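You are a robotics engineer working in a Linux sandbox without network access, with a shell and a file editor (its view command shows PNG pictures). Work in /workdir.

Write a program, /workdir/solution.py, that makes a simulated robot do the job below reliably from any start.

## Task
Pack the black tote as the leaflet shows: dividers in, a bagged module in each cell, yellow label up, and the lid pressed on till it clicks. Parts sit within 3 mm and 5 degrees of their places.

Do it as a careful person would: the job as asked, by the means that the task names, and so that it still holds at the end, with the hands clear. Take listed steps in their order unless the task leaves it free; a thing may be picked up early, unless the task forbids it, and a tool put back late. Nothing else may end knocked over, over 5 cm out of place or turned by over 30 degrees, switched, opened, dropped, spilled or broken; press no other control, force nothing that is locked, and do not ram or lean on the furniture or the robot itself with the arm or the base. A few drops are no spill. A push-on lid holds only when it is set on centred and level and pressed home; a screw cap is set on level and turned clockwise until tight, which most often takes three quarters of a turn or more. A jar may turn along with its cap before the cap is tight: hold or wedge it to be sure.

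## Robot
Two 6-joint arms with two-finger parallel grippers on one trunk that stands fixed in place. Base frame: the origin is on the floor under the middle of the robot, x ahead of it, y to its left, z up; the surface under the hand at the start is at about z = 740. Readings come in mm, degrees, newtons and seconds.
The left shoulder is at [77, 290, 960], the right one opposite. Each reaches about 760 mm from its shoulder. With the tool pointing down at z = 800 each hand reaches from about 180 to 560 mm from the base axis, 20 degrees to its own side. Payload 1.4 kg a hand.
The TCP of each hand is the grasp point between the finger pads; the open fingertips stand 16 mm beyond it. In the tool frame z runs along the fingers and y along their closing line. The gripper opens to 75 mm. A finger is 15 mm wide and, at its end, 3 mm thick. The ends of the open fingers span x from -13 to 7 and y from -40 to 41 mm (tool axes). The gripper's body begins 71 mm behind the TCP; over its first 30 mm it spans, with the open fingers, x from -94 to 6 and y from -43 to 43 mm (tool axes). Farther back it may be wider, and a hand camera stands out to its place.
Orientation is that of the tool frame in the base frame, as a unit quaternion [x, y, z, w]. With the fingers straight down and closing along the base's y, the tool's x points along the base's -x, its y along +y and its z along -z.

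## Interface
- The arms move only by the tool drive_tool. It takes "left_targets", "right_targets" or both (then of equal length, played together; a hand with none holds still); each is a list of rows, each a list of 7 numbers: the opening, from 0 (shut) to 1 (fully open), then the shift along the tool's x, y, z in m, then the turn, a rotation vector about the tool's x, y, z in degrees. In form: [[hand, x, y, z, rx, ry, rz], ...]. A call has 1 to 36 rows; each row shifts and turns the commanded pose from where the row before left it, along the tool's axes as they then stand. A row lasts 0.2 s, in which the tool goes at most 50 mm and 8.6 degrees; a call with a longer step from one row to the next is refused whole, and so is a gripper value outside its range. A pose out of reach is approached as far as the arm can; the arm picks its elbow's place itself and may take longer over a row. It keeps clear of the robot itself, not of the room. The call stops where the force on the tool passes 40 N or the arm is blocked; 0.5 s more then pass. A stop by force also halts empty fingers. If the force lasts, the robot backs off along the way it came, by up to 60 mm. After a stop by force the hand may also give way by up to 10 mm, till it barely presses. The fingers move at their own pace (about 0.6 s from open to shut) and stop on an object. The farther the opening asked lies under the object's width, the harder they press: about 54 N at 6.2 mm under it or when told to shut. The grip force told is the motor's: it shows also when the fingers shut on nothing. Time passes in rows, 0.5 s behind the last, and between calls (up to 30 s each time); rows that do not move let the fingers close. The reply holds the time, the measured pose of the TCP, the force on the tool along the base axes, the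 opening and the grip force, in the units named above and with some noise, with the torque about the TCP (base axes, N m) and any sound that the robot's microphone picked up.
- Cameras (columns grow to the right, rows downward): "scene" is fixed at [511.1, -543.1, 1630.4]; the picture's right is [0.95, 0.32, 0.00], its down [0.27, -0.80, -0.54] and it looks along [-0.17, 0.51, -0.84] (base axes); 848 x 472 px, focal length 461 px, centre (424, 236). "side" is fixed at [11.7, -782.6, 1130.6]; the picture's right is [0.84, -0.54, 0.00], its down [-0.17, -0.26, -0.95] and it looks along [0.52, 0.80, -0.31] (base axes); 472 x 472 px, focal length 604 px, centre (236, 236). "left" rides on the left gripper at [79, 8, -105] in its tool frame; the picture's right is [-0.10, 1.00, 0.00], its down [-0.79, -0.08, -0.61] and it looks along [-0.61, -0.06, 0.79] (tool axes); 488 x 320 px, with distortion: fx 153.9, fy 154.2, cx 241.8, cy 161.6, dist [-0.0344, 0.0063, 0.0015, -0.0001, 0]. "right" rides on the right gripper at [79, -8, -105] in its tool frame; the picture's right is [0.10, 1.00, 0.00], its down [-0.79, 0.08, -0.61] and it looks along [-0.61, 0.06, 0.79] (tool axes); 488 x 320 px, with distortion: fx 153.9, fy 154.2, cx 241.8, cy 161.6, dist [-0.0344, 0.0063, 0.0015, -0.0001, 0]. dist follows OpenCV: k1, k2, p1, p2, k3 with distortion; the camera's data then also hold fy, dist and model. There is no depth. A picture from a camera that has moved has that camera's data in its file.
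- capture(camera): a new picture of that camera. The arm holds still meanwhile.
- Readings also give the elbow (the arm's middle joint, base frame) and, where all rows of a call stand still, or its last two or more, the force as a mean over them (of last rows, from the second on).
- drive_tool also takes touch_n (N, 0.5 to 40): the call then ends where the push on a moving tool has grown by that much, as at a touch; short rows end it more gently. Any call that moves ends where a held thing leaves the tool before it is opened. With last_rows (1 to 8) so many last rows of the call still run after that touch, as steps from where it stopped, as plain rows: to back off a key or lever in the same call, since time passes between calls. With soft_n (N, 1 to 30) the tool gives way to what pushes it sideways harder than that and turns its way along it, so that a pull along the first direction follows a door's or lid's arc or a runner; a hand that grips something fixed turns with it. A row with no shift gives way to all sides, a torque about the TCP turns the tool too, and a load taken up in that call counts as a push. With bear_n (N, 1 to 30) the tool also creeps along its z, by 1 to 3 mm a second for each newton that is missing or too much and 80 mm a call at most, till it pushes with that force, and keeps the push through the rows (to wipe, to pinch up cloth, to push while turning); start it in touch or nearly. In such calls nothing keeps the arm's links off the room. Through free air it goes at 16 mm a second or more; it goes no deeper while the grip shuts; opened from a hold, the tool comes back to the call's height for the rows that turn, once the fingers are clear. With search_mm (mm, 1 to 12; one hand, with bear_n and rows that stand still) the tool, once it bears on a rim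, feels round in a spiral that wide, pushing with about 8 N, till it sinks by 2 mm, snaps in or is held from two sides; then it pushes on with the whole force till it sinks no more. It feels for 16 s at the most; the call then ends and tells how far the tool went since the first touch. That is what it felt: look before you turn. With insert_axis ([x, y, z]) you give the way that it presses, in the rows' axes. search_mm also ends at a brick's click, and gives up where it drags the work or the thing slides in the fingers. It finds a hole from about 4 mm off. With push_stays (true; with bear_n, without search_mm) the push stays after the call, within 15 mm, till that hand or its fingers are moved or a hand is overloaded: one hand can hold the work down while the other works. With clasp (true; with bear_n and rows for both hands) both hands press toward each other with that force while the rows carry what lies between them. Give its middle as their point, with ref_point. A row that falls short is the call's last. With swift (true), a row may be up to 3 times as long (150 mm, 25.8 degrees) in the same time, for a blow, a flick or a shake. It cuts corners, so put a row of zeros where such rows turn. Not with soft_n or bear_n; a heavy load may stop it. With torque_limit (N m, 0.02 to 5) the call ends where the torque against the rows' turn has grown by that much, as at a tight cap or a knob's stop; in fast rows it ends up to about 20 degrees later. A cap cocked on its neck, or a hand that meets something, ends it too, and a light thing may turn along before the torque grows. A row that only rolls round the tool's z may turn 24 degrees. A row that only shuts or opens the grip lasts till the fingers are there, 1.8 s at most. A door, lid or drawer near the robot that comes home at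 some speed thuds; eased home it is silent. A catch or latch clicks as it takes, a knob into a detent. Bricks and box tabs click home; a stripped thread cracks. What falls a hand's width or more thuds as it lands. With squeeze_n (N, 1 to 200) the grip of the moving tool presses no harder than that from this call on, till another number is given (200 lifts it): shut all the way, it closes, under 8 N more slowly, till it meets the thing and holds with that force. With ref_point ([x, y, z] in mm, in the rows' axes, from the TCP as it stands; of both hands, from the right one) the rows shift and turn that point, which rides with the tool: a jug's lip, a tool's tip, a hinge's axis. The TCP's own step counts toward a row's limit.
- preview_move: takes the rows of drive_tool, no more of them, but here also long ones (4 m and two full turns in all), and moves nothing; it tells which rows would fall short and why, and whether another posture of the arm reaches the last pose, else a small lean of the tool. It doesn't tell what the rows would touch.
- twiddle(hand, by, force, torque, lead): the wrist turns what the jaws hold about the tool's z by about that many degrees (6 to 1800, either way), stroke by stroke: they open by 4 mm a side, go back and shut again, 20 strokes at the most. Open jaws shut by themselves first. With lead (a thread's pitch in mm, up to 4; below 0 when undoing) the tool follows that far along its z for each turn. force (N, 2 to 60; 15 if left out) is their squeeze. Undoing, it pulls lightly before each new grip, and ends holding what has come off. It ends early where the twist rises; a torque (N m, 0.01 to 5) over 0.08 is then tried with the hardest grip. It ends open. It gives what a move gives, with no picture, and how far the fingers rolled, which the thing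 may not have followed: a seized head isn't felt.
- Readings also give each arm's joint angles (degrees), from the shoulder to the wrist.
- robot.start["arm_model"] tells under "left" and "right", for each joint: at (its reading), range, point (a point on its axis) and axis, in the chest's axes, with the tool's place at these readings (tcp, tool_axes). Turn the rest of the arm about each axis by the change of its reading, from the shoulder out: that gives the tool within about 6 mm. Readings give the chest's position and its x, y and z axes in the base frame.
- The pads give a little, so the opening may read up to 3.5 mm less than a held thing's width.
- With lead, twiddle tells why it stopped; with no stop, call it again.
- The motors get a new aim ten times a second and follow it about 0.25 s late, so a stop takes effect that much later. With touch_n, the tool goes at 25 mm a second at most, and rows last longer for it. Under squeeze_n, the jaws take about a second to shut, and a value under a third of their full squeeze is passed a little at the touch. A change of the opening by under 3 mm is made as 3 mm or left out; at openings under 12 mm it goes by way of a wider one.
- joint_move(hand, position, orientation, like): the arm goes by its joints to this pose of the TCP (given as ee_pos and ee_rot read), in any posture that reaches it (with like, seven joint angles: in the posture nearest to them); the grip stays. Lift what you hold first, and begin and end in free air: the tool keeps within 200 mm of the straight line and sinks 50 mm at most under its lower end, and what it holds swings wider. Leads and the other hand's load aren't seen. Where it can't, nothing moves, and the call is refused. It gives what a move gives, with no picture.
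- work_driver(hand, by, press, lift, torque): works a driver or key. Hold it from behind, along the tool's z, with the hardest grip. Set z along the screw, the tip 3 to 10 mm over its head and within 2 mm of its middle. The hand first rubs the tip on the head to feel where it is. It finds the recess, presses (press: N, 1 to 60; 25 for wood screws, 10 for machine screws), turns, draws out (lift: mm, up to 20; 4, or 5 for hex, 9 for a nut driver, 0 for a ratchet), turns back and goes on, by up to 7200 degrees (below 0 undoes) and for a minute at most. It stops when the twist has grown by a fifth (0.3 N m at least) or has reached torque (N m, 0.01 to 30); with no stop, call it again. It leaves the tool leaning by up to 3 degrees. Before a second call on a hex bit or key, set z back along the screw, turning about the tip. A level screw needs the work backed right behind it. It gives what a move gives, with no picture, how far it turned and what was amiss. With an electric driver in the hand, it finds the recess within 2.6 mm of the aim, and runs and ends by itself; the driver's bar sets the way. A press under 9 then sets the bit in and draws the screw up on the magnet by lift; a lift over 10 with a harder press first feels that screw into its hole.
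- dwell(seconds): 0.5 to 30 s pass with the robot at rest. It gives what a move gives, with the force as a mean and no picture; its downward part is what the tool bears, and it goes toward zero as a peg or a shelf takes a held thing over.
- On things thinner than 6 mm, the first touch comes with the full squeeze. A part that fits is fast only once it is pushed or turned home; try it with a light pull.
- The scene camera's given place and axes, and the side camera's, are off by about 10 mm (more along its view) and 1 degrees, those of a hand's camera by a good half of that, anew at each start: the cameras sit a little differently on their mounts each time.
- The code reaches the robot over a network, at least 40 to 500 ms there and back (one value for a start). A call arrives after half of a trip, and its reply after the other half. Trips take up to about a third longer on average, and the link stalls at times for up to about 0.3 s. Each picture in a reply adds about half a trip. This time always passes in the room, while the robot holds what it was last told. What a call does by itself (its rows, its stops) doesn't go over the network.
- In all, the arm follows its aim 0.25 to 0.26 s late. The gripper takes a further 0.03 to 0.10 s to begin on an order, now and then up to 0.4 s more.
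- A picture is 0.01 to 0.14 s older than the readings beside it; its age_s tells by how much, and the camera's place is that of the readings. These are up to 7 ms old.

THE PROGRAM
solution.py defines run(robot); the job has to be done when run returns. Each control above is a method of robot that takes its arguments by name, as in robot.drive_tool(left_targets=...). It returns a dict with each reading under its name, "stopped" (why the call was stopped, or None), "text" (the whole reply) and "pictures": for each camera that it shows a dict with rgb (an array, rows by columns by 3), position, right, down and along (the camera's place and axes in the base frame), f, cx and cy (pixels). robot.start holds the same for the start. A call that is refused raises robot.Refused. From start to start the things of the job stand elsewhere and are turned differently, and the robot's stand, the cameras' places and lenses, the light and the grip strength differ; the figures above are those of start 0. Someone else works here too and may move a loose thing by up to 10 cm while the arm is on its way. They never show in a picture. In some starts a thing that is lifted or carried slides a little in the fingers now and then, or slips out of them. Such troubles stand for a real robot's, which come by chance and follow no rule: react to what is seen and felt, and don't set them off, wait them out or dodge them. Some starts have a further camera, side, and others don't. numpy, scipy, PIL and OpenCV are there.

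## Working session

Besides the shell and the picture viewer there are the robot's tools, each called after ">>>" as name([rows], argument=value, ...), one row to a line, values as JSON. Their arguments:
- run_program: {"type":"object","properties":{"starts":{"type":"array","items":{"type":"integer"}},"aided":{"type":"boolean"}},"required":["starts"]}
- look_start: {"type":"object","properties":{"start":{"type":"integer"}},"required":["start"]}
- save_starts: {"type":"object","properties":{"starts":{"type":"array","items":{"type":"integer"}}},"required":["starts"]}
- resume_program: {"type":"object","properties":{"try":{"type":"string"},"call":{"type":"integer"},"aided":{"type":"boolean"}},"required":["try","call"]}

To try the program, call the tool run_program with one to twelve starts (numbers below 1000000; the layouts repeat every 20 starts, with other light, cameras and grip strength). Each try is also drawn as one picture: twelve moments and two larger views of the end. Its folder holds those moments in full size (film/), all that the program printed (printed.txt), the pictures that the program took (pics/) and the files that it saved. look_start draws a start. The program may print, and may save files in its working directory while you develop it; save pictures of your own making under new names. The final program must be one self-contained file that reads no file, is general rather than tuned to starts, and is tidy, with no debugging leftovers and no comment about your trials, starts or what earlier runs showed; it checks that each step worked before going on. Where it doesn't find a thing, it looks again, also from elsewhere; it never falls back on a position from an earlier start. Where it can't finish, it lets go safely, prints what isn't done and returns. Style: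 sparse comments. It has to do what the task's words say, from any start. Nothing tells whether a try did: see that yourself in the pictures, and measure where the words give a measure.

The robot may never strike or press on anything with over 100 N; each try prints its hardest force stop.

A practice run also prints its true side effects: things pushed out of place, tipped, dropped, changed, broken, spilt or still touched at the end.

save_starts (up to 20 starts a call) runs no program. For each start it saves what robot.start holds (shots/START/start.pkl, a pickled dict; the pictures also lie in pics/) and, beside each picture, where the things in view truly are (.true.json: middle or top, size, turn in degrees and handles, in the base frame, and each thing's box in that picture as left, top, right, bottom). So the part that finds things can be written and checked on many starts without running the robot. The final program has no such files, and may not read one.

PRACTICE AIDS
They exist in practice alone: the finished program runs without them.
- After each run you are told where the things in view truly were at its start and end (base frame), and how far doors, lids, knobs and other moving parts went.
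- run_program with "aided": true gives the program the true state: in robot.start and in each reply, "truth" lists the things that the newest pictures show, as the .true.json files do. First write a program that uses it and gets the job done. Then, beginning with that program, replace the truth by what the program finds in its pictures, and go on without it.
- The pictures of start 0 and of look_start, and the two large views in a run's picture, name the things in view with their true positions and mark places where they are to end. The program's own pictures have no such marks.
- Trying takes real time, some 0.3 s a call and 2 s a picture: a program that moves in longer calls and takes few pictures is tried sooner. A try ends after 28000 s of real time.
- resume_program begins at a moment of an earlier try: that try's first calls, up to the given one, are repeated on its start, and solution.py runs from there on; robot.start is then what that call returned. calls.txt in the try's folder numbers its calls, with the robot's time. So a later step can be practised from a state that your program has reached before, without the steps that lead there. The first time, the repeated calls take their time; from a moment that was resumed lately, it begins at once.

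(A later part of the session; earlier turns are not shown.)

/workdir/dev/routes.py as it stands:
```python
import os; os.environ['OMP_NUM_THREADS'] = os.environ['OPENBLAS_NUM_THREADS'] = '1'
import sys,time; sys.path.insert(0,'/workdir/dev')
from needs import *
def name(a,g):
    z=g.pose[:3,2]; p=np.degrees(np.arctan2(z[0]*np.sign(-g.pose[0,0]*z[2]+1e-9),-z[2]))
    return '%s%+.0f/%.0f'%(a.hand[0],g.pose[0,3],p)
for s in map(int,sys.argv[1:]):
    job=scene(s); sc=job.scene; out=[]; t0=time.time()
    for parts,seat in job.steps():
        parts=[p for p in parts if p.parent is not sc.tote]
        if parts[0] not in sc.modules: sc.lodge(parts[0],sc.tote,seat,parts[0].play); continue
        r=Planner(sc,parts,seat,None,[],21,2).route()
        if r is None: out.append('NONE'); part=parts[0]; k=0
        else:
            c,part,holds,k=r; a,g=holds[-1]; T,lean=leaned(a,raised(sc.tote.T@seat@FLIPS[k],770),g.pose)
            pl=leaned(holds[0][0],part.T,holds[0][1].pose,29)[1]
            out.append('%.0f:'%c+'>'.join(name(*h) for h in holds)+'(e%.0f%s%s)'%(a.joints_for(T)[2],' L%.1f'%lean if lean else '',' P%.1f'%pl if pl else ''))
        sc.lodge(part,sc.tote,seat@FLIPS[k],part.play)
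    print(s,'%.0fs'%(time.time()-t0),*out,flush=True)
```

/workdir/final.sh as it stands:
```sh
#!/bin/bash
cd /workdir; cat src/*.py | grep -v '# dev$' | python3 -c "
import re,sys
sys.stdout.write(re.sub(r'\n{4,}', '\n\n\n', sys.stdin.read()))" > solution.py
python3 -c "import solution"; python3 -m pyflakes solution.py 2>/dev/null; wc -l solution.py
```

```bash
cd /workdir && cp -r src tmp/src_064 && cp tmp/src_063/i_job.py src/i_job.py && cat dev/needs.py | head -30 && ./final.sh && cp solution.py tmp/solution_065.py && (timeout 170 python3 dev/routes.py 0 1 2 3 4 5 6 7 8 9 > tmp/r49a.txt & timeout 170 python3 dev/routes.py 10 11 12 13 14 15 16 17 18 19 > tmp/r49b.txt; wait); cat tmp/r49a.txt tmp/r49b.txt
```

```text
import sys; sys.path.insert(0,'/workdir/dev')
from lib import *
TOTES=[(480,-20),(430,-120),(480,30),(430,-70),(480,-20),(480,-120),(530,30),(430,-20),(530,30),(530,30),(480,30),(430,-20),(430,80),(480,30),(530,-120),(480,-20),(430,80),(580,-70),(480,-20),(480,80)]
def scene(s):
    class R: start=start(s)
    job=Packer(R); sc=job.scene; tr=truth(s); g=lambda n:[x for x in tr if n in x['name']]
    at=lambda x:shift(*x['centre'][:2],740)@turn(z=x['yaw'])
    sc.put(sc.nest,None,shift(*TOTES[s%20],740)@turn(z=90),np.ones(6))
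    if g('divider holder'):
        T=at(g('divider holder')[0])
        if g('short') and apply(inv(T),g('short')[0]['centre'])[1]>0: T=T@turn(z=180)
    else:
        L=g('long divider'); T=at(g('short')[0]); 
        if apply(inv(T),L[0]['centre'])[1]<0: T=T@turn(z=180)
        T=T@shift(y=54)
    sc.put(sc.card_holder,None,T,np.ones(6))
    M=g('bagged'); c=g('bag holder')[0]['centre'] if g('bag holder') else np.mean([m['centre'] for m in M],0)
    sc.put(sc.bag_holder,None,shift(*c[:2],740)@turn(z=M[0]['yaw']),np.ones(6))
    sc.put(sc.lid,None,at(g('lid')[0]) if g('lid') else shift(*(sc.nest.T[:2,3]-[180,0]),740)@turn(z=90),np.ones(6))
    for t in sc.all:
        if t not in sc.known: sc.belief.add(t,np.ones(6))
    return job
if __name__=='__main__':
  for s in range(20):
    job=scene(s); sc=job.scene; floor=shift(z=7)
    def best(part,T,lowest,arm,pivot):
        o=[]
        for pitch,off,flip in itertools.product((-20,0,20,35,45,55),part.offsets,FLIPS):
            E,l=leaned(arm,shift(z=lowest-T[2,3])@T@flip,grasp_pose(part,off,pitch),pivot,3)
            o.append((l+0.01*abs(pitch),l,pitch,off,E))
1754 solution.py
0 10s 2:l+0/-43(e63) 1:r+0/-35(e59) 1:r+0/-28(e64) 0:r+0/-20(e66) 1:r+0/10(e56) 1:r+0/-0(e63) 1:r+0/-0(e54) 0:r+0/-0(e68)
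1 10s 0:r+0/-10(e63) 0:r+0/-0(e66) 0:r+0/-0(e77) 1:r+0/10(e77) 0:r+0/-10(e79) 1:r+0/-10(e90) 1:r+0/-10(e100) 1:r+0/-10(e108)
2 10s 1:l+0/-28(e56) 2:l+0/-35(e76) 1:r+0/-35(e60) 1:r+0/-28(e62) 2:r+0/20(e57) 1:r+0/-28(e60) 0:r+0/-20(e64) 0:r+0/-10(e65)
3 10s 0:r+0/-20(e62) 0:r+0/-10(e63) 0:r+0/-10(e75) 0:r+0/-10(e84) 0:r+0/-10(e72) 0:r+0/-10(e83) 0:r+0/-0(e86) 1:r+0/-0(e108)
4 10s 2:l-13/-35(e57) 1:r+0/-35(e59) 1:r+0/-28(e64) 0:r+0/-20(e66) 1:r+0/-28(e54) 0:r+0/-20(e62) 0:r+0/-10(e66) 0:r+0/-10(e78)
5 11s 1:r+0/10(e58) 1:r+0/-0(e65) 0:r+0/-10(e68) 0:r+0/-0(e71) 0:r+0/-10(e57) 0:r+0/-10(e72) 0:r+0/-10(e84) 1:r+0/-10(e94)
6 51s 11:l+13/-66(e58 P4.5) 24:r+25/-50(e45) 3:r+25/-43(e54) 4:r-13/-35(e55) 24:r-25/40(e44) 5:r+13/30(e53) 6:r+0/-35(e59 P3.8) 9:r+0/-20(e55 P5.5)
7 10s 1:r+0/-28(e59) 0:r+0/-20(e61) 0:r+0/-10(e59) 0:r+0/-10(e70) 0:r+0/-10(e60) 0:r+0/-10(e73) 0:r+0/-10(e84) 1:r+0/-0(e84)
8 11s 5:l+0/-58(e51) 5:l-25/-58(e69) 3:r+25/-43(e54) 2:r+13/-35(e55) 9:r-25/-58(e50) 3:r+0/30(e55) 4:r+0/-35(e59 P2.8) 6:r+0/-28(e65 P1.8)
9 30s 24:r+13/-43>l-25/-66(e55) 5:r+25/-58(e57) 3:r+25/-43(e54) 2:r+13/-35(e55) 6:r-13/-66(e56) 3:r+0/30(e55) 2:r+13/10(e55) 2:r+0/-20(e55)
10 10s 2:l+0/-35(e62) 2:r+0/-43(e57) 1:r+0/-35(e60) 1:r+0/-28(e62) 2:r+13/-35(e55) 1:r+0/-28(e60) 0:r+0/-20(e64) 0:r+0/-10(e65)
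11 9s 1:r+0/-28(e59) 0:r+0/-20(e61) 0:r+0/-10(e59) 0:r+0/-10(e70) 0:r+0/-10(e60) 0:r+0/-10(e73) 0:r+0/-10(e84) 0:r+0/-10(e93)
12 10s 1:l+0/-28(e84) 1:l+0/-28(e95) 1:r+0/-35(e64) 1:r+0/-28(e64) 1:r+0/-28(e55) 0:r+0/-20(e58) 0:r+0/-10(e55) 1:r-13/-10(e62)
13 9s 1:l+0/-28(e56) 2:l+0/-35(e76) 1:r+0/-35(e60) 1:r+0/-28(e62) 2:r+13/-35(e55) 1:r+0/-28(e60) 0:r+0/-20(e64) 0:r+0/-10(e65)
14 31s 26:l-25/-50>r+25/-58(e51) 2:r+0/20(e55) 0:r+0/-20(e55) 0:r+0/-10(e60) 15:r+25/-58(e48) 1:r+0/10(e58) 0:r+0/-10(e63) 0:r+0/-10(e76)
15 10s 2:l+0/-35(e54) 1:r+0/-35(e59) 1:r+0/-28(e64) 0:r+0/-20(e66) 1:r+0/-28(e54) 0:r+0/-20(e62) 0:r+0/-10(e66) 0:r+0/-10(e78)
16 10s 1:l+0/-20(e80) 1:l+0/-20(e91) 1:l+0/-20(e100) 1:r+0/-28(e64) 1:r+0/-28(e55) 0:r+0/-20(e58) 0:r+0/-10(e55) 0:r+0/-10(e67)
17 53s 34:r-13/-28>l+32/-82(e43) 26:r-25/-35>l+25/-74(e53) 6:r+0/40(e52) 4:r+0/20(e55) 88:r+13/-58(e33 L7.0) 42:r+0/-20>l+0/180>r-25/-74(e49) 13:r+0/-50(e54 P7.5) 13:r+0/-58(e74 P6.8)
18 10s 2:l+0/-35(e54) 1:r+0/-35(e59) 1:r+0/-28(e64) 0:r+0/-20(e66) 1:r+0/-28(e54) 0:r+0/-20(e62) 0:r+0/-10(e66) 0:r+0/-10(e78)
19 10s 1:l+0/-20(e57) 2:l+0/-35(e81) 2:r+0/-43(e57) 1:r+0/-35(e57) 2:r+13/-43(e54) 1:r+0/-35(e56) 1:r+0/-28(e61) 1:r-13/-20(e59)
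```

```bash
cd /workdir && cat dev/drops3.py | head -60; ls runs | grep -E '^0(5[5-9]|6)' | tr '\n' ' '
```

```text
"""Errors at release against the hand's pitch: est - true, along the direction in which the hand points."""
import sys; sys.path.insert(0,'/workdir/dev')
from lib import *
rows=[]
for key in sys.argv[1:]:
    run=key.rstrip('/').split('/')[-1]
    try: F=Fake(run); TR=pickle.load(open(f'/workdir/runs/{run}/trace.pkl','rb'))
    except Exception as e: print(run,e); continue
    for i,(a,b) in enumerate(zip(TR,TR[1:])):
        held=[x for x in a['things'] if x[2] and x[0]>8]
        if not held or any(x[2] for x in b['things']): continue
        k=held[0][0]; hand=held[0][2]
        def true(n):
            tr=F.L[n][1].get('truth',[]); T=[x for x in b['things'] if x[0]==k]
            m=[x for x in tr if 'module' in x['name']]; t=[x for x in tr if 'black tote' in x['name']]
            if not m or not t or not T: return None
            x=min(m,key=lambda x:np.linalg.norm((x['centre']-T[0][1][:3,3])[:2])); return np.r_[np.array(x['centre'])-t[0]['centre'],x.get('tilt',0)]
        def est(t):
            g=lambda k:[x for x in t['things'] if x[0]==k][0]
            tt=g(1)[1]; d=apply(inv(tt)@g(k)[1],[0,0,29]); s=np.sign(tt[1,0]); return np.array([-s*d[1],s*d[0]]),g(k)[3]
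        opens=[n for n in range(a['call'],b['call']) if F.L[n][0][0]=='drive_tool' and F.L[n][0][1].get(hand+'_targets',[[0]])[0][0]>0.1]
        if not opens or true(opens[0]-1) is None or true(opens[0]+1) is None or true(a['call']) is None and true(a['call']-1) is None: continue
        t0=true(a['call']) if true(a['call']) is not None else true(a['call']-1)
        t1,t2=true(opens[0]-1),true(opens[0]+1); seat=np.array([(np.floor(t2[0]/31)+.5)*31,44.5*np.sign(t2[1])])
        r=[r for n,r in F.L[:opens[0]] if 'left_ee_pos' in r][-1]; T=read_pose(r,hand)
        s=np.sign(-T[1,0]*T[2,2]*-1+1e-9)  # camera side along y
        cam=np.sign(T[1,0]); pitch=np.degrees(np.arcsin(-T[2,0]))
        sg=np.array([1,cam])
        rows.append(np.r_[int(run[:3]),int(run.split('start')[1]),SIDE[hand],pitch,r[hand+'_joint angles'][3],seat,(est(a)[0]-t0[:2])*sg,(t1[:2]-seat)*sg,(t2[:2]-t1[:2])*sg,(t2[:2]-seat)*sg,t1[2]+1,t1[3],np.array(F.L[opens[0]][1][hand+'_ee_pos'])-r[hand+'_ee_pos'],r[hand+'_force'],r[hand+'_finger_gap'],np.array(F.L[opens[0]][1][hand+'_joint angles'])-r[hand+'_joint angles'],r[hand+'_wrist_torque'],cam])
R=np.array(rows); np.save('tmp/drops3.npy',R); np.set_printoptions(precision=1,threshold=99999)
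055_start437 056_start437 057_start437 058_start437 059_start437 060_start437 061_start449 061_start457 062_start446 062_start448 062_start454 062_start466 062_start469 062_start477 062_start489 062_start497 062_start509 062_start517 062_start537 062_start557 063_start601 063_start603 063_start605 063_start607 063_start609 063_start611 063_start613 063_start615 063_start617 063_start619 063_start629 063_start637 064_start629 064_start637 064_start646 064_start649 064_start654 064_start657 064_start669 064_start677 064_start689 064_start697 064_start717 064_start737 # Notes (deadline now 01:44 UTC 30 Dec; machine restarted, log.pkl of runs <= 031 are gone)
```

```bash
cd /workdir && sed -n 280,420p src/i_job.py
```

```text
            log('held', tuple(found[part]), tuple(found[scene.tote]), 'in tote', twist(inv(scene.tote.T) @ part.T))  # dev
            tote_seen = share(found[scene.tote]) > 0.5 or part is scene.lid
            hidden = found[part][1] < 12 and part.T[2, 3] < CARD_TOP
            if tote_seen and (hidden or share(found[part]) > 0.4):
                return
            self.move(arm, shift(z=6) @ arm.T)
        if not tote_seen:
            scene.forget(scene.nest)
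        raise Setback(f'the {part.name} and the tote are not seen together')

    def steer(self, arm, seat, z):
        """The tool's pose with the held part above its seat. A leaning module points at it, as far as its cell lets it."""
        sunk = max(0, CARD_TOP - z)
        pointing = np.maximum(sunk - 3.6 / np.sin(np.radians(np.abs(LEANS) + 0.01)), -min(sunk, 10))
        return self.aim(arm, raised(self.scene.tote.T @ seat, z), pointing if arm.held in self.scene.modules else sunk / 2)

    def miss(self, arm, seat, z):
        part = arm.held
        miss = twist(inv(part.T) @ self.steer(arm, seat, z) @ part.place)
        log('  cen', miss)  # dev
        return np.linalg.norm(miss * [1, 1, 0.5, 0.3, 0.3, part.length / 115])

    def line_up(self, arm, seat, within, heights):
        """Brings the held part straight above its seat, between two heights, till a look bears that out."""
        def height():
            return np.clip(arm.held.T[2, 3], *heights)

        for looks in range(5):
            for _ in range(5):
                if self.miss(arm, seat, height()) < within:
                    break
                self.move(arm, self.steer(arm, seat, height() - arm.behind), rest=2, gain=(0.6, 0.6, 0))
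            self.check(arm)
            if self.miss(arm, seat, height()) < within + 0.15 * (1 + looks):
                break

    def lower(self, arm, seat, z, stride=6):
        """Lowers the held part step by step, steering it. Tells whether it got there."""
        part = arm.held
        for _ in range(50):
            if part.T[2, 3] < z + 1.5:
                return True
            aim = part.T[2, 3] - arm.behind - np.clip(part.T[2, 3] - z, 2, stride)
            stop = self.move(arm, self.steer(arm, seat, aim), step=stride / 2 + 1, gain=(0.35, 0.35, 0))
            log('  low', twist(inv(self.scene.tote.T @ seat) @ part.T), arm.force, arm.behind)  # dev
            if stop or arm.behind > 16:
                break
        self.move(arm, arm.T, gain=(0, 0, 0))
        return False

    def insert(self, parts, seat):
        scene = self.scene
        if abs(seat[1, 3]) > 40:  # an outer cell has a rib in its inner corner
            seat = shift(x=0.6 * np.sign(seat[0, 3])) @ seat
        arm, seat = self.fetch(parts, seat)
        part = arm.held
        gap, spare = (24, 7.5) if part in scene.modules else (11, 3)
        self.check(arm)
        self.lower(arm, seat, RIM + 4, 8)
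        self.line_up(arm, seat, 0.8 if part.thickness < 8 else 1.5, (RIM, RIM + 12))
        if not self.lower(arm, seat, CARD_TOP - 12):
            self.move(arm, self.aim(arm, raised(part.T, RIM + 8)), step=20)
            raise Setback(f'the {part.name} does not go in')
        self.check(arm)
        end = spare + next(z for z in np.arange(FLOOR - 2, RIM + 60) if room(scene, self.steer(arm, seat, z), gap + 3) > 0.5)
        if not self.lower(arm, seat, end):
            end = part.T[2, 3] + 3
        if part in scene.modules:
            self.line_up(arm, seat, 0.65, (end - 1, end + 1.5))
        log('release', end, twist(inv(scene.tote.T @ seat) @ part.T), arm.force, room(scene, arm.T, gap))  # dev
        arm.grip(gap)
        log('opened', arm.gap, twist(inv(scene.tote.T @ seat) @ part.T))  # dev
        if arm.gap < gap - 1.2:
            arm.grip(gap - 3.1)
        grasp, held = inv(part.place), part.T
        scene.lodge(part, scene.tote, seat, part.play)
        arm.go(leaned(arm, shift(z=25) @ held, grasp, part.height)[0], step=12)
        arm.opening = 0.6 if room(scene, arm.T, 45) > 3 else arm.opening
        arm.go(leaned(arm, raised(held, max(RIM - 15, held[2, 3] + 28)), grasp, part.height)[0], step=20)
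        self.look(arm, self.watcher)
        found = scene.landed(self.views, part)
        trace(self, found, True)  # dev
        off = twist(inv(seat) @ part.place)
        log('PLACED', part.name, tuple(found[part]), off)  # dev
        if share(found[part]) < 0.25 or off[2] > 3.5:
            scene.lose(part)
            raise Setback(f'the {part.name} is not seen in its seat')

    def close(self, seat):
        scene, lid = self.scene, self.scene.lid
        arm, seat = self.fetch([lid], seat)
        arm.clicked = False
        for _ in range(3):
            self.check(arm)
            self.lower(arm, seat, RIM + 5, 6)
            for bearings in (80, 70, 90), (25, 15, 35, 45):
                self.watch(arm.other, lid.centre, [arm.T], bearings)
                self.line_up(arm, seat, 0.6, (RIM + 3, RIM + 10))
            self.lower(arm, seat, RIM - 12, 4)
            self.check(arm)
            if lid.T[2, 3] < RIM - 3:
                break
            self.move(arm, self.aim(arm, raised(lid.T, RIM + 10)), step=10)
        else:
            raise Setback('the lid does not go over the rim')
        rest = arm.T
        for depth in range(12, 160, 6):
            stop = arm.go(shift(z=-depth) @ rest, step=6, gain=(0, 0, 0))
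            log('press', stop, twist(inv(scene.tote.T @ seat) @ lid.T), arm.force)  # dev
            if stop or arm.force[2] > 37 or arm.clicked:
                break
        arm.go(shift(z=-3) @ rest, step=10)
        if not arm.clicked:
            raise Setback('the lid did not click')
        arm.grip(30)
        scene.lodge(lid, scene.tote, seat, lid.play)
        arm.go(shift(z=45) @ rest, step=20)
        found = self.look(arm, self.watcher)
        log('LID', arm.clicked, tuple(found[lid]), twist(inv(seat) @ lid.place))  # dev
        if share(found[lid]) < 0.3:
            scene.lose(lid)
            raise Trouble('the lid clicked, but is not seen on the tote')

    # the whole

    def taken(self, seat, mm=10, degrees=25):
        offs = [twist(inv(seat @ flip @ part.middle) @ part.place @ part.middle) for part in self.scene.contents(self.scene.tote) for flip in FLIPS]
        return any(np.linalg.norm(off[:3]) <= mm and np.linalg.norm(off[3:]) <= degrees for off in offs)

    def steps(self):
        scene, floor = self.scene, shift(z=FLOOR - TABLE)
        yield [scene.short], floor @ turn(z=90)
        for y in -31, 0, 31:
            yield scene.longs, floor @ shift(y=y)
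        for side, y in itertools.product((1, -1), (-46.5, -15.5, 15.5, 46.5)):
            yield scene.modules, floor @ shift(side * 44.5, y)
        yield [scene.lid], shift(z=62)

    def pack(self):
        scene = self.scene
        self.survey()
```

```bash
cd /workdir; timeout 200 python3 dev/drops3.py runs/060_* runs/061_* runs/062_* runs/064_* 2>&1 | tail -5; python3 - <<'E'
import numpy as np
np.set_printoptions(precision=1,suppress=True,linewidth=220,threshold=99999)
R=np.load('/workdir/tmp/drops3.npy')
print('run start side pitch elbow seatx seaty | est-true | before | jump | final | h tilt')
M=R[(np.abs(R[:,3])>55)]
M=M[np.lexsort((M[:,1],M[:,1]%20,np.abs(M[:,3]).round(-1)))]
for r in M: print('%3d %3d L%2d %+d p%4.0f e%3.0f (%5.1f %5.1f) | %s | %s | %s | %s | %s'%(r[0],r[1],r[1]%20,r[2],r[3],r[4],r[5],r[6],r[7:9],r[9:11],r[11:13],r[13:15],r[15:17]))
E
```

```text
run start side pitch elbow seatx seaty | est-true | before | jump | final | h tilt
 62 469 L 9 -1 p  65 e 42 ( 46.5 -44.5) | [-0.4 -1.5] | [0.5 2.5] | [ 0. -1.] | [0.5 1.5] | [26.  1.]
 62 489 L 9 -1 p  65 e 44 ( 46.5 -44.5) | [-0.5 -0.9] | [0.5 1.5] | [0. 1.] | [0.5 2.5] | [24.  0.]
 64 629 L 9 +1 p  58 e 74 ( 15.5  44.5) | [ 0.4 -0.4] | [-0.5  0.5] | [-1.  0.] | [-1.5  0.5] | [19.  0.]
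 64 629 L 9 -1 p  65 e 41 ( 46.5 -44.5) | [ 0.  -1.1] | [-0.5  1.5] | [ 0. -0.] | [-0.5  1.5] | [26.  1.]
 64 669 L 9 -1 p  57 e 44 ( 15.5  44.5) | [-1.1  0.6] | [ 1.5 -0.5] | [0. 2.] | [1.5 1.5] | [22.  1.]
 64 689 L 9 +1 p  57 e 72 ( 15.5  44.5) | [0.3 1.9] | [ 0.5 -1.5] | [1. 1.] | [ 1.5 -0.5] | [15.  1.]
 62 454 L14 -1 p  57 e 43 ( 46.5 -44.5) | [ 0.1 -0.3] | [0.5 0.5] | [0. 1.] | [0.5 1.5] | [27.  0.]
 64 654 L14 -1 p  57 e 47 ( 46.5  44.5) | [-0.1  0.4] | [-0.5 -1.5] | [ 0. -0.] | [-0.5 -1.5] | [24.  0.]
 64 654 L14 -1 p  57 e 45 ( 46.5 -44.5) | [-0.4 -0.7] | [0.5 1.5] | [-1. -0.] | [-0.5  1.5] | [26.  0.]
 60 437 L17 -1 p  56 e 36 ( 15.5  44.5) | [-0.9 -1.9] | [1.5 1.5] | [0. 1.] | [1.5 2.5] | [23.  3.]
 60 437 L17 -1 p  55 e 77 (-46.5 -44.5) | [1.  0.9] | [-0.5 -0.5] | [ 1. -0.] | [ 0.5 -0.5] | [26.  0.]
 62 497 L17 -1 p  57 e 35 ( 46.5 -44.5) | [-0.  -0.1] | [-3.5  0.5] | [ 3. -0.] | [-0.5  0.5] | [17.  5.]
 62 497 L17 -1 p  56 e 77 (-46.5 -44.5) | [ 0.3 -0.2] | [-0.5  0.5] | [ 0. -0.] | [-0.5  0.5] | [31.  1.]
 62 517 L17 -1 p  56 e 35 ( 46.5 -44.5) | [ 0.1 -0.1] | [-3.5  0.5] | [ 4. -0.] | [0.5 0.5] | [16.  6.]
 62 537 L17 -1 p  57 e 34 ( 46.5 -44.5) | [-0.  -0.3] | [-3.5  0.5] | [3. 1.] | [-0.5  1.5] | [17.  6.]
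 62 537 L17 -1 p  57 e 78 (-46.5 -44.5) | [0.5 0.3] | [-0.5  0.5] | [0. 1.] | [-0.5  1.5] | [26.  0.]
 62 557 L17 -1 p  56 e 33 ( 46.5 -44.5) | [ 1.1 -0.2] | [-4.5  0.5] | [ 3. -0.] | [-1.5  0.5] | [17.  5.]
 62 557 L17 -1 p  57 e 73 (-46.5 -44.5) | [ 0.6 -0.4] | [-0.5  1.5] | [ 0. -0.] | [-0.5  1.5] | [20.  0.]
 64 657 L17 -1 p  64 e 34 ( 46.5 -44.5) | [0.  0.2] | [-3.5  0.5] | [ 2. -1.] | [-1.5 -0.5] | [20.  4.]
 64 677 L17 -1 p  64 e 34 ( 46.5 -44.5) | [ 0.4 -0.6] | [-3.5  1.5] | [ 4. -0.] | [0.5 1.5] | [21.  4.]
 64 697 L17 -1 p  64 e 32 ( 46.5 -44.5) | [-0.7 -1. ] | [-2.5  1.5] | [ 1. -0.] | [-1.5  1.5] | [21.  4.]
 64 737 L17 -1 p  64 e 32 ( 46.5 -44.5) | [0.2 0.1] | [-3.5  0.5] | [ 1. -0.] | [-2.5  0.5] | [20.  4.]
 62 446 L 6 +1 p  68 e 66 ( 46.5  44.5) | [-0.2 -1.3] | [0.5 2.5] | [0. 0.] | [0.5 2.5] | [22.  0.]
 62 466 L 6 +1 p  68 e 62 ( 46.5  44.5) | [-0.2 -0.3] | [0.5 1.5] | [0. 0.] | [0.5 1.5] | [26.  0.]
 64 646 L 6 +1 p  67 e 62 ( 46.5  44.5) | [0.2 1.4] | [-0.5 -0.5] | [1. 0.] | [ 0.5 -0.5] | [30.  0.]
 61 449 L 9 -1 p  66 e 40 ( 46.5 -44.5) | [-0.2 -0.3] | [0.5 0.5] | [ 0. -0.] | [0.5 0.5] | [27.  1.]
 62 509 L 9 -1 p  66 e 42 ( 46.5 -44.5) | [ 0.8 -0.5] | [-0.5  0.5] | [-2. -0.] | [-2.5  0.5] | [26.  2.]
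 64 649 L 9 -1 p  66 e 40 ( 46.5 -44.5) | [ 0.7 -1.5] | [-0.5  1.5] | [ 1. -0.] | [0.5 1.5] | [27.  0.]
 64 669 L 9 -1 p  66 e 45 ( 46.5 -44.5) | [-0.3 -0. ] | [-0.5  0.5] | [ 0. -0.] | [-0.5  0.5] | [25.  0.]
 64 689 L 9 -1 p  66 e 41 ( 46.5 -44.5) | [ 0.7 -0.3] | [-0.5  0.5] | [0. 1.] | [-0.5  1.5] | [26.  0.]
 60 437 L17 -1 p  65 e 50 ( 15.5 -44.5) | [ 0.3 -0.7] | [-0.5  0.5] | [-1. -0.] | [-1.5  0.5] | [15.  0.]
 61 457 L17 +1 p  72 e 51 ( 15.5  44.5) | [ 0.6 -0.1] | [-0.5 -0.5] | [0. 1.] | [-0.5  0.5] | [15.  2.]
 62 497 L17 +1 p  73 e 53 ( 15.5  44.5) | [ 0.4 -1.2] | [-0.5  0.5] | [1. 0.] | [0.5 0.5] | [17.  2.]
 62 497 L17 -1 p  66 e 51 ( 15.5 -44.5) | [ 0.1 -0.7] | [0.5 0.5] | [ 0. -0.] | [0.5 0.5] | [19.  1.]
 62 517 L17 +1 p  73 e 53 ( 15.5  44.5) | [ 0.3 -1.1] | [-0.5  0.5] | [0. 0.] | [-0.5  0.5] | [18.  2.]
 62 517 L17 -1 p  65 e 53 ( 15.5 -44.5) | [-0.2 -0.2] | [ 0.5 -0.5] | [ 1. -0.] | [ 1.5 -0.5] | [21.  1.]
 62 537 L17 +1 p  74 e 48 ( 15.5  44.5) | [-0.1  0.8] | [ 0.5 -0.5] | [0. 2.] | [0.5 1.5] | [19.  1.]
 62 537 L17 -1 p  65 e 53 ( 15.5 -44.5) | [ 0.6 -0.1] | [-0.5 -0.5] | [1. 1.] | [0.5 0.5] | [22.  1.]
 62 557 L17 +1 p  72 e 49 ( 15.5  44.5) | [-1.8 -0.1] | [ 1.5 -0.5] | [0. 1.] | [1.5 0.5] | [14.  2.]
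 62 557 L17 -1 p  66 e 51 ( 15.5 -44.5) | [ 0.1 -0. ] | [-0.5 -0.5] | [ 0. -0.] | [-0.5 -0.5] | [14.  1.]
 64 657 L17 +1 p  73 e 56 ( 15.5  44.5) | [2.2 1.6] | [-2.5 -1.5] | [1. 0.] | [-1.5 -1.5] | [18.  1.]
 64 677 L17 +1 p  70 e 53 ( 15.5  44.5) | [ 1.2 -0.5] | [-0.5  0.5] | [0. 0.] | [-0.5  0.5] | [17.  3.]
 64 697 L17 +1 p  73 e 48 ( 15.5  44.5) | [-1.4 -1.2] | [1.5 0.5] | [0. 0.] | [1.5 0.5] | [15.  1.]
 64 737 L17 +1 p  74 e 48 ( 15.5  44.5) | [-0.5 -3.1] | [-0.5  0.5] | [0. 0.] | [-0.5  0.5] | [15.  0.]
 62 489 L 9 +1 p  81 e 86 ( 15.5  44.5) | [-0.8 -0.3] | [0.5 0.5] | [0. 0.] | [0.5 0.5] | [29.  1.]
 60 437 L17 +1 p  80 e 33 ( 46.5  44.5) | [-0.9  1.8] | [ 0.5 -0.5] | [1. 1.] | [1.5 0.5] | [27.  2.]
 60 437 L17 -1 p  81 e 46 ( 46.5 -44.5) | [ 0.1 -1.2] | [-0.5  2.5] | [ 0. -1.] | [-0.5  1.5] | [26.  1.]
 61 457 L17 +1 p  82 e 37 ( 46.5  44.5) | [-0.2  0.8] | [0.5 0.5] | [ 0. -1.] | [ 0.5 -0.5] | [27.  1.]
 62 497 L17 +1 p  80 e 36 ( 46.5  44.5) | [-0.8 -0.9] | [0.5 1.5] | [3. 0.] | [3.5 1.5] | [26.  2.]
 62 517 L17 +1 p  81 e 33 ( 46.5  44.5) | [-0.4 -0.8] | [0.5 1.5] | [0. 1.] | [0.5 2.5] | [27.  1.]
 62 537 L17 +1 p  80 e 42 ( 46.5  44.5) | [1.8 0.4] | [-1.5 -0.5] | [0. 1.] | [-1.5  0.5] | [30.  1.]
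 62 557 L17 +1 p  80 e 31 ( 46.5  44.5) | [0.2 1.6] | [ 0.5 -0.5] | [1. 1.] | [1.5 0.5] | [29.  2.]
 64 657 L17 +1 p  81 e 46 ( 46.5  44.5) | [3.1 1.4] | [-3.5 -0.5] | [ 3. -1.] | [-0.5 -1.5] | [31.  2.]
 64 677 L17 +1 p  81 e 45 ( 46.5  44.5) | [2.4 0.2] | [-1.5  0.5] | [0. 0.] | [-1.5  0.5] | [29.  2.]
 64 697 L17 +1 p  81 e 39 ( 46.5  44.5) | [-0.7 -1.5] | [0.5 1.5] | [-1.  0.] | [-0.5  1.5] | [26.  1.]
 64 717 L17 +1 p  81 e 43 ( 46.5  44.5) | [5.  3.5] | [-4.5 -2.5] | [1. 0.] | [-3.5 -2.5] | [29.  0.]
 64 717 L17 +1 p  79 e 60 ( 15.5  44.5) | [0.5 0.3] | [-0.5 -0.5] | [0. 2.] | [-0.5  1.5] | [29.  2.]
 64 737 L17 +1 p  81 e 40 ( 46.5  44.5) | [2.9 1.5] | [-2.5 -0.5] | [0. 1.] | [-2.5  0.5] | [27.  0.]
```

```bash
cd /workdir && ./final.sh && cmp solution.py tmp/solution_065.py && cp -r src tmp/src_065 && grep -c "# dev" solution.py; grep -n "truth\|open(\|pickle" solution.py | head; diff tmp/solution_063.py solution.py
```

```text
1754 solution.py
0
1245,1247c1245,1249
<                 stretch = max(0, 45 - arm.joints_for(T)[2])
<                 if lean < 15:  # a module falls true only from a steady hand, which a stretched arm has not
<                     yield 4 * lean + stretch * (0.25 * stretch if part.colour == 'bag' else 0.15), (arm, grip), k
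---
>                 elbow = arm.joints_for(T)[2]
>                 # a module falls true only from a steady hand, which a stretched arm has not
>                 stretch = 0.25 * max(0, 49 - elbow) ** 2 if part.colour == 'bag' else 0.15 * max(0, 45 - elbow)
>                 if lean < 15:
>                     yield 4 * lean + stretch, (arm, grip), k
```

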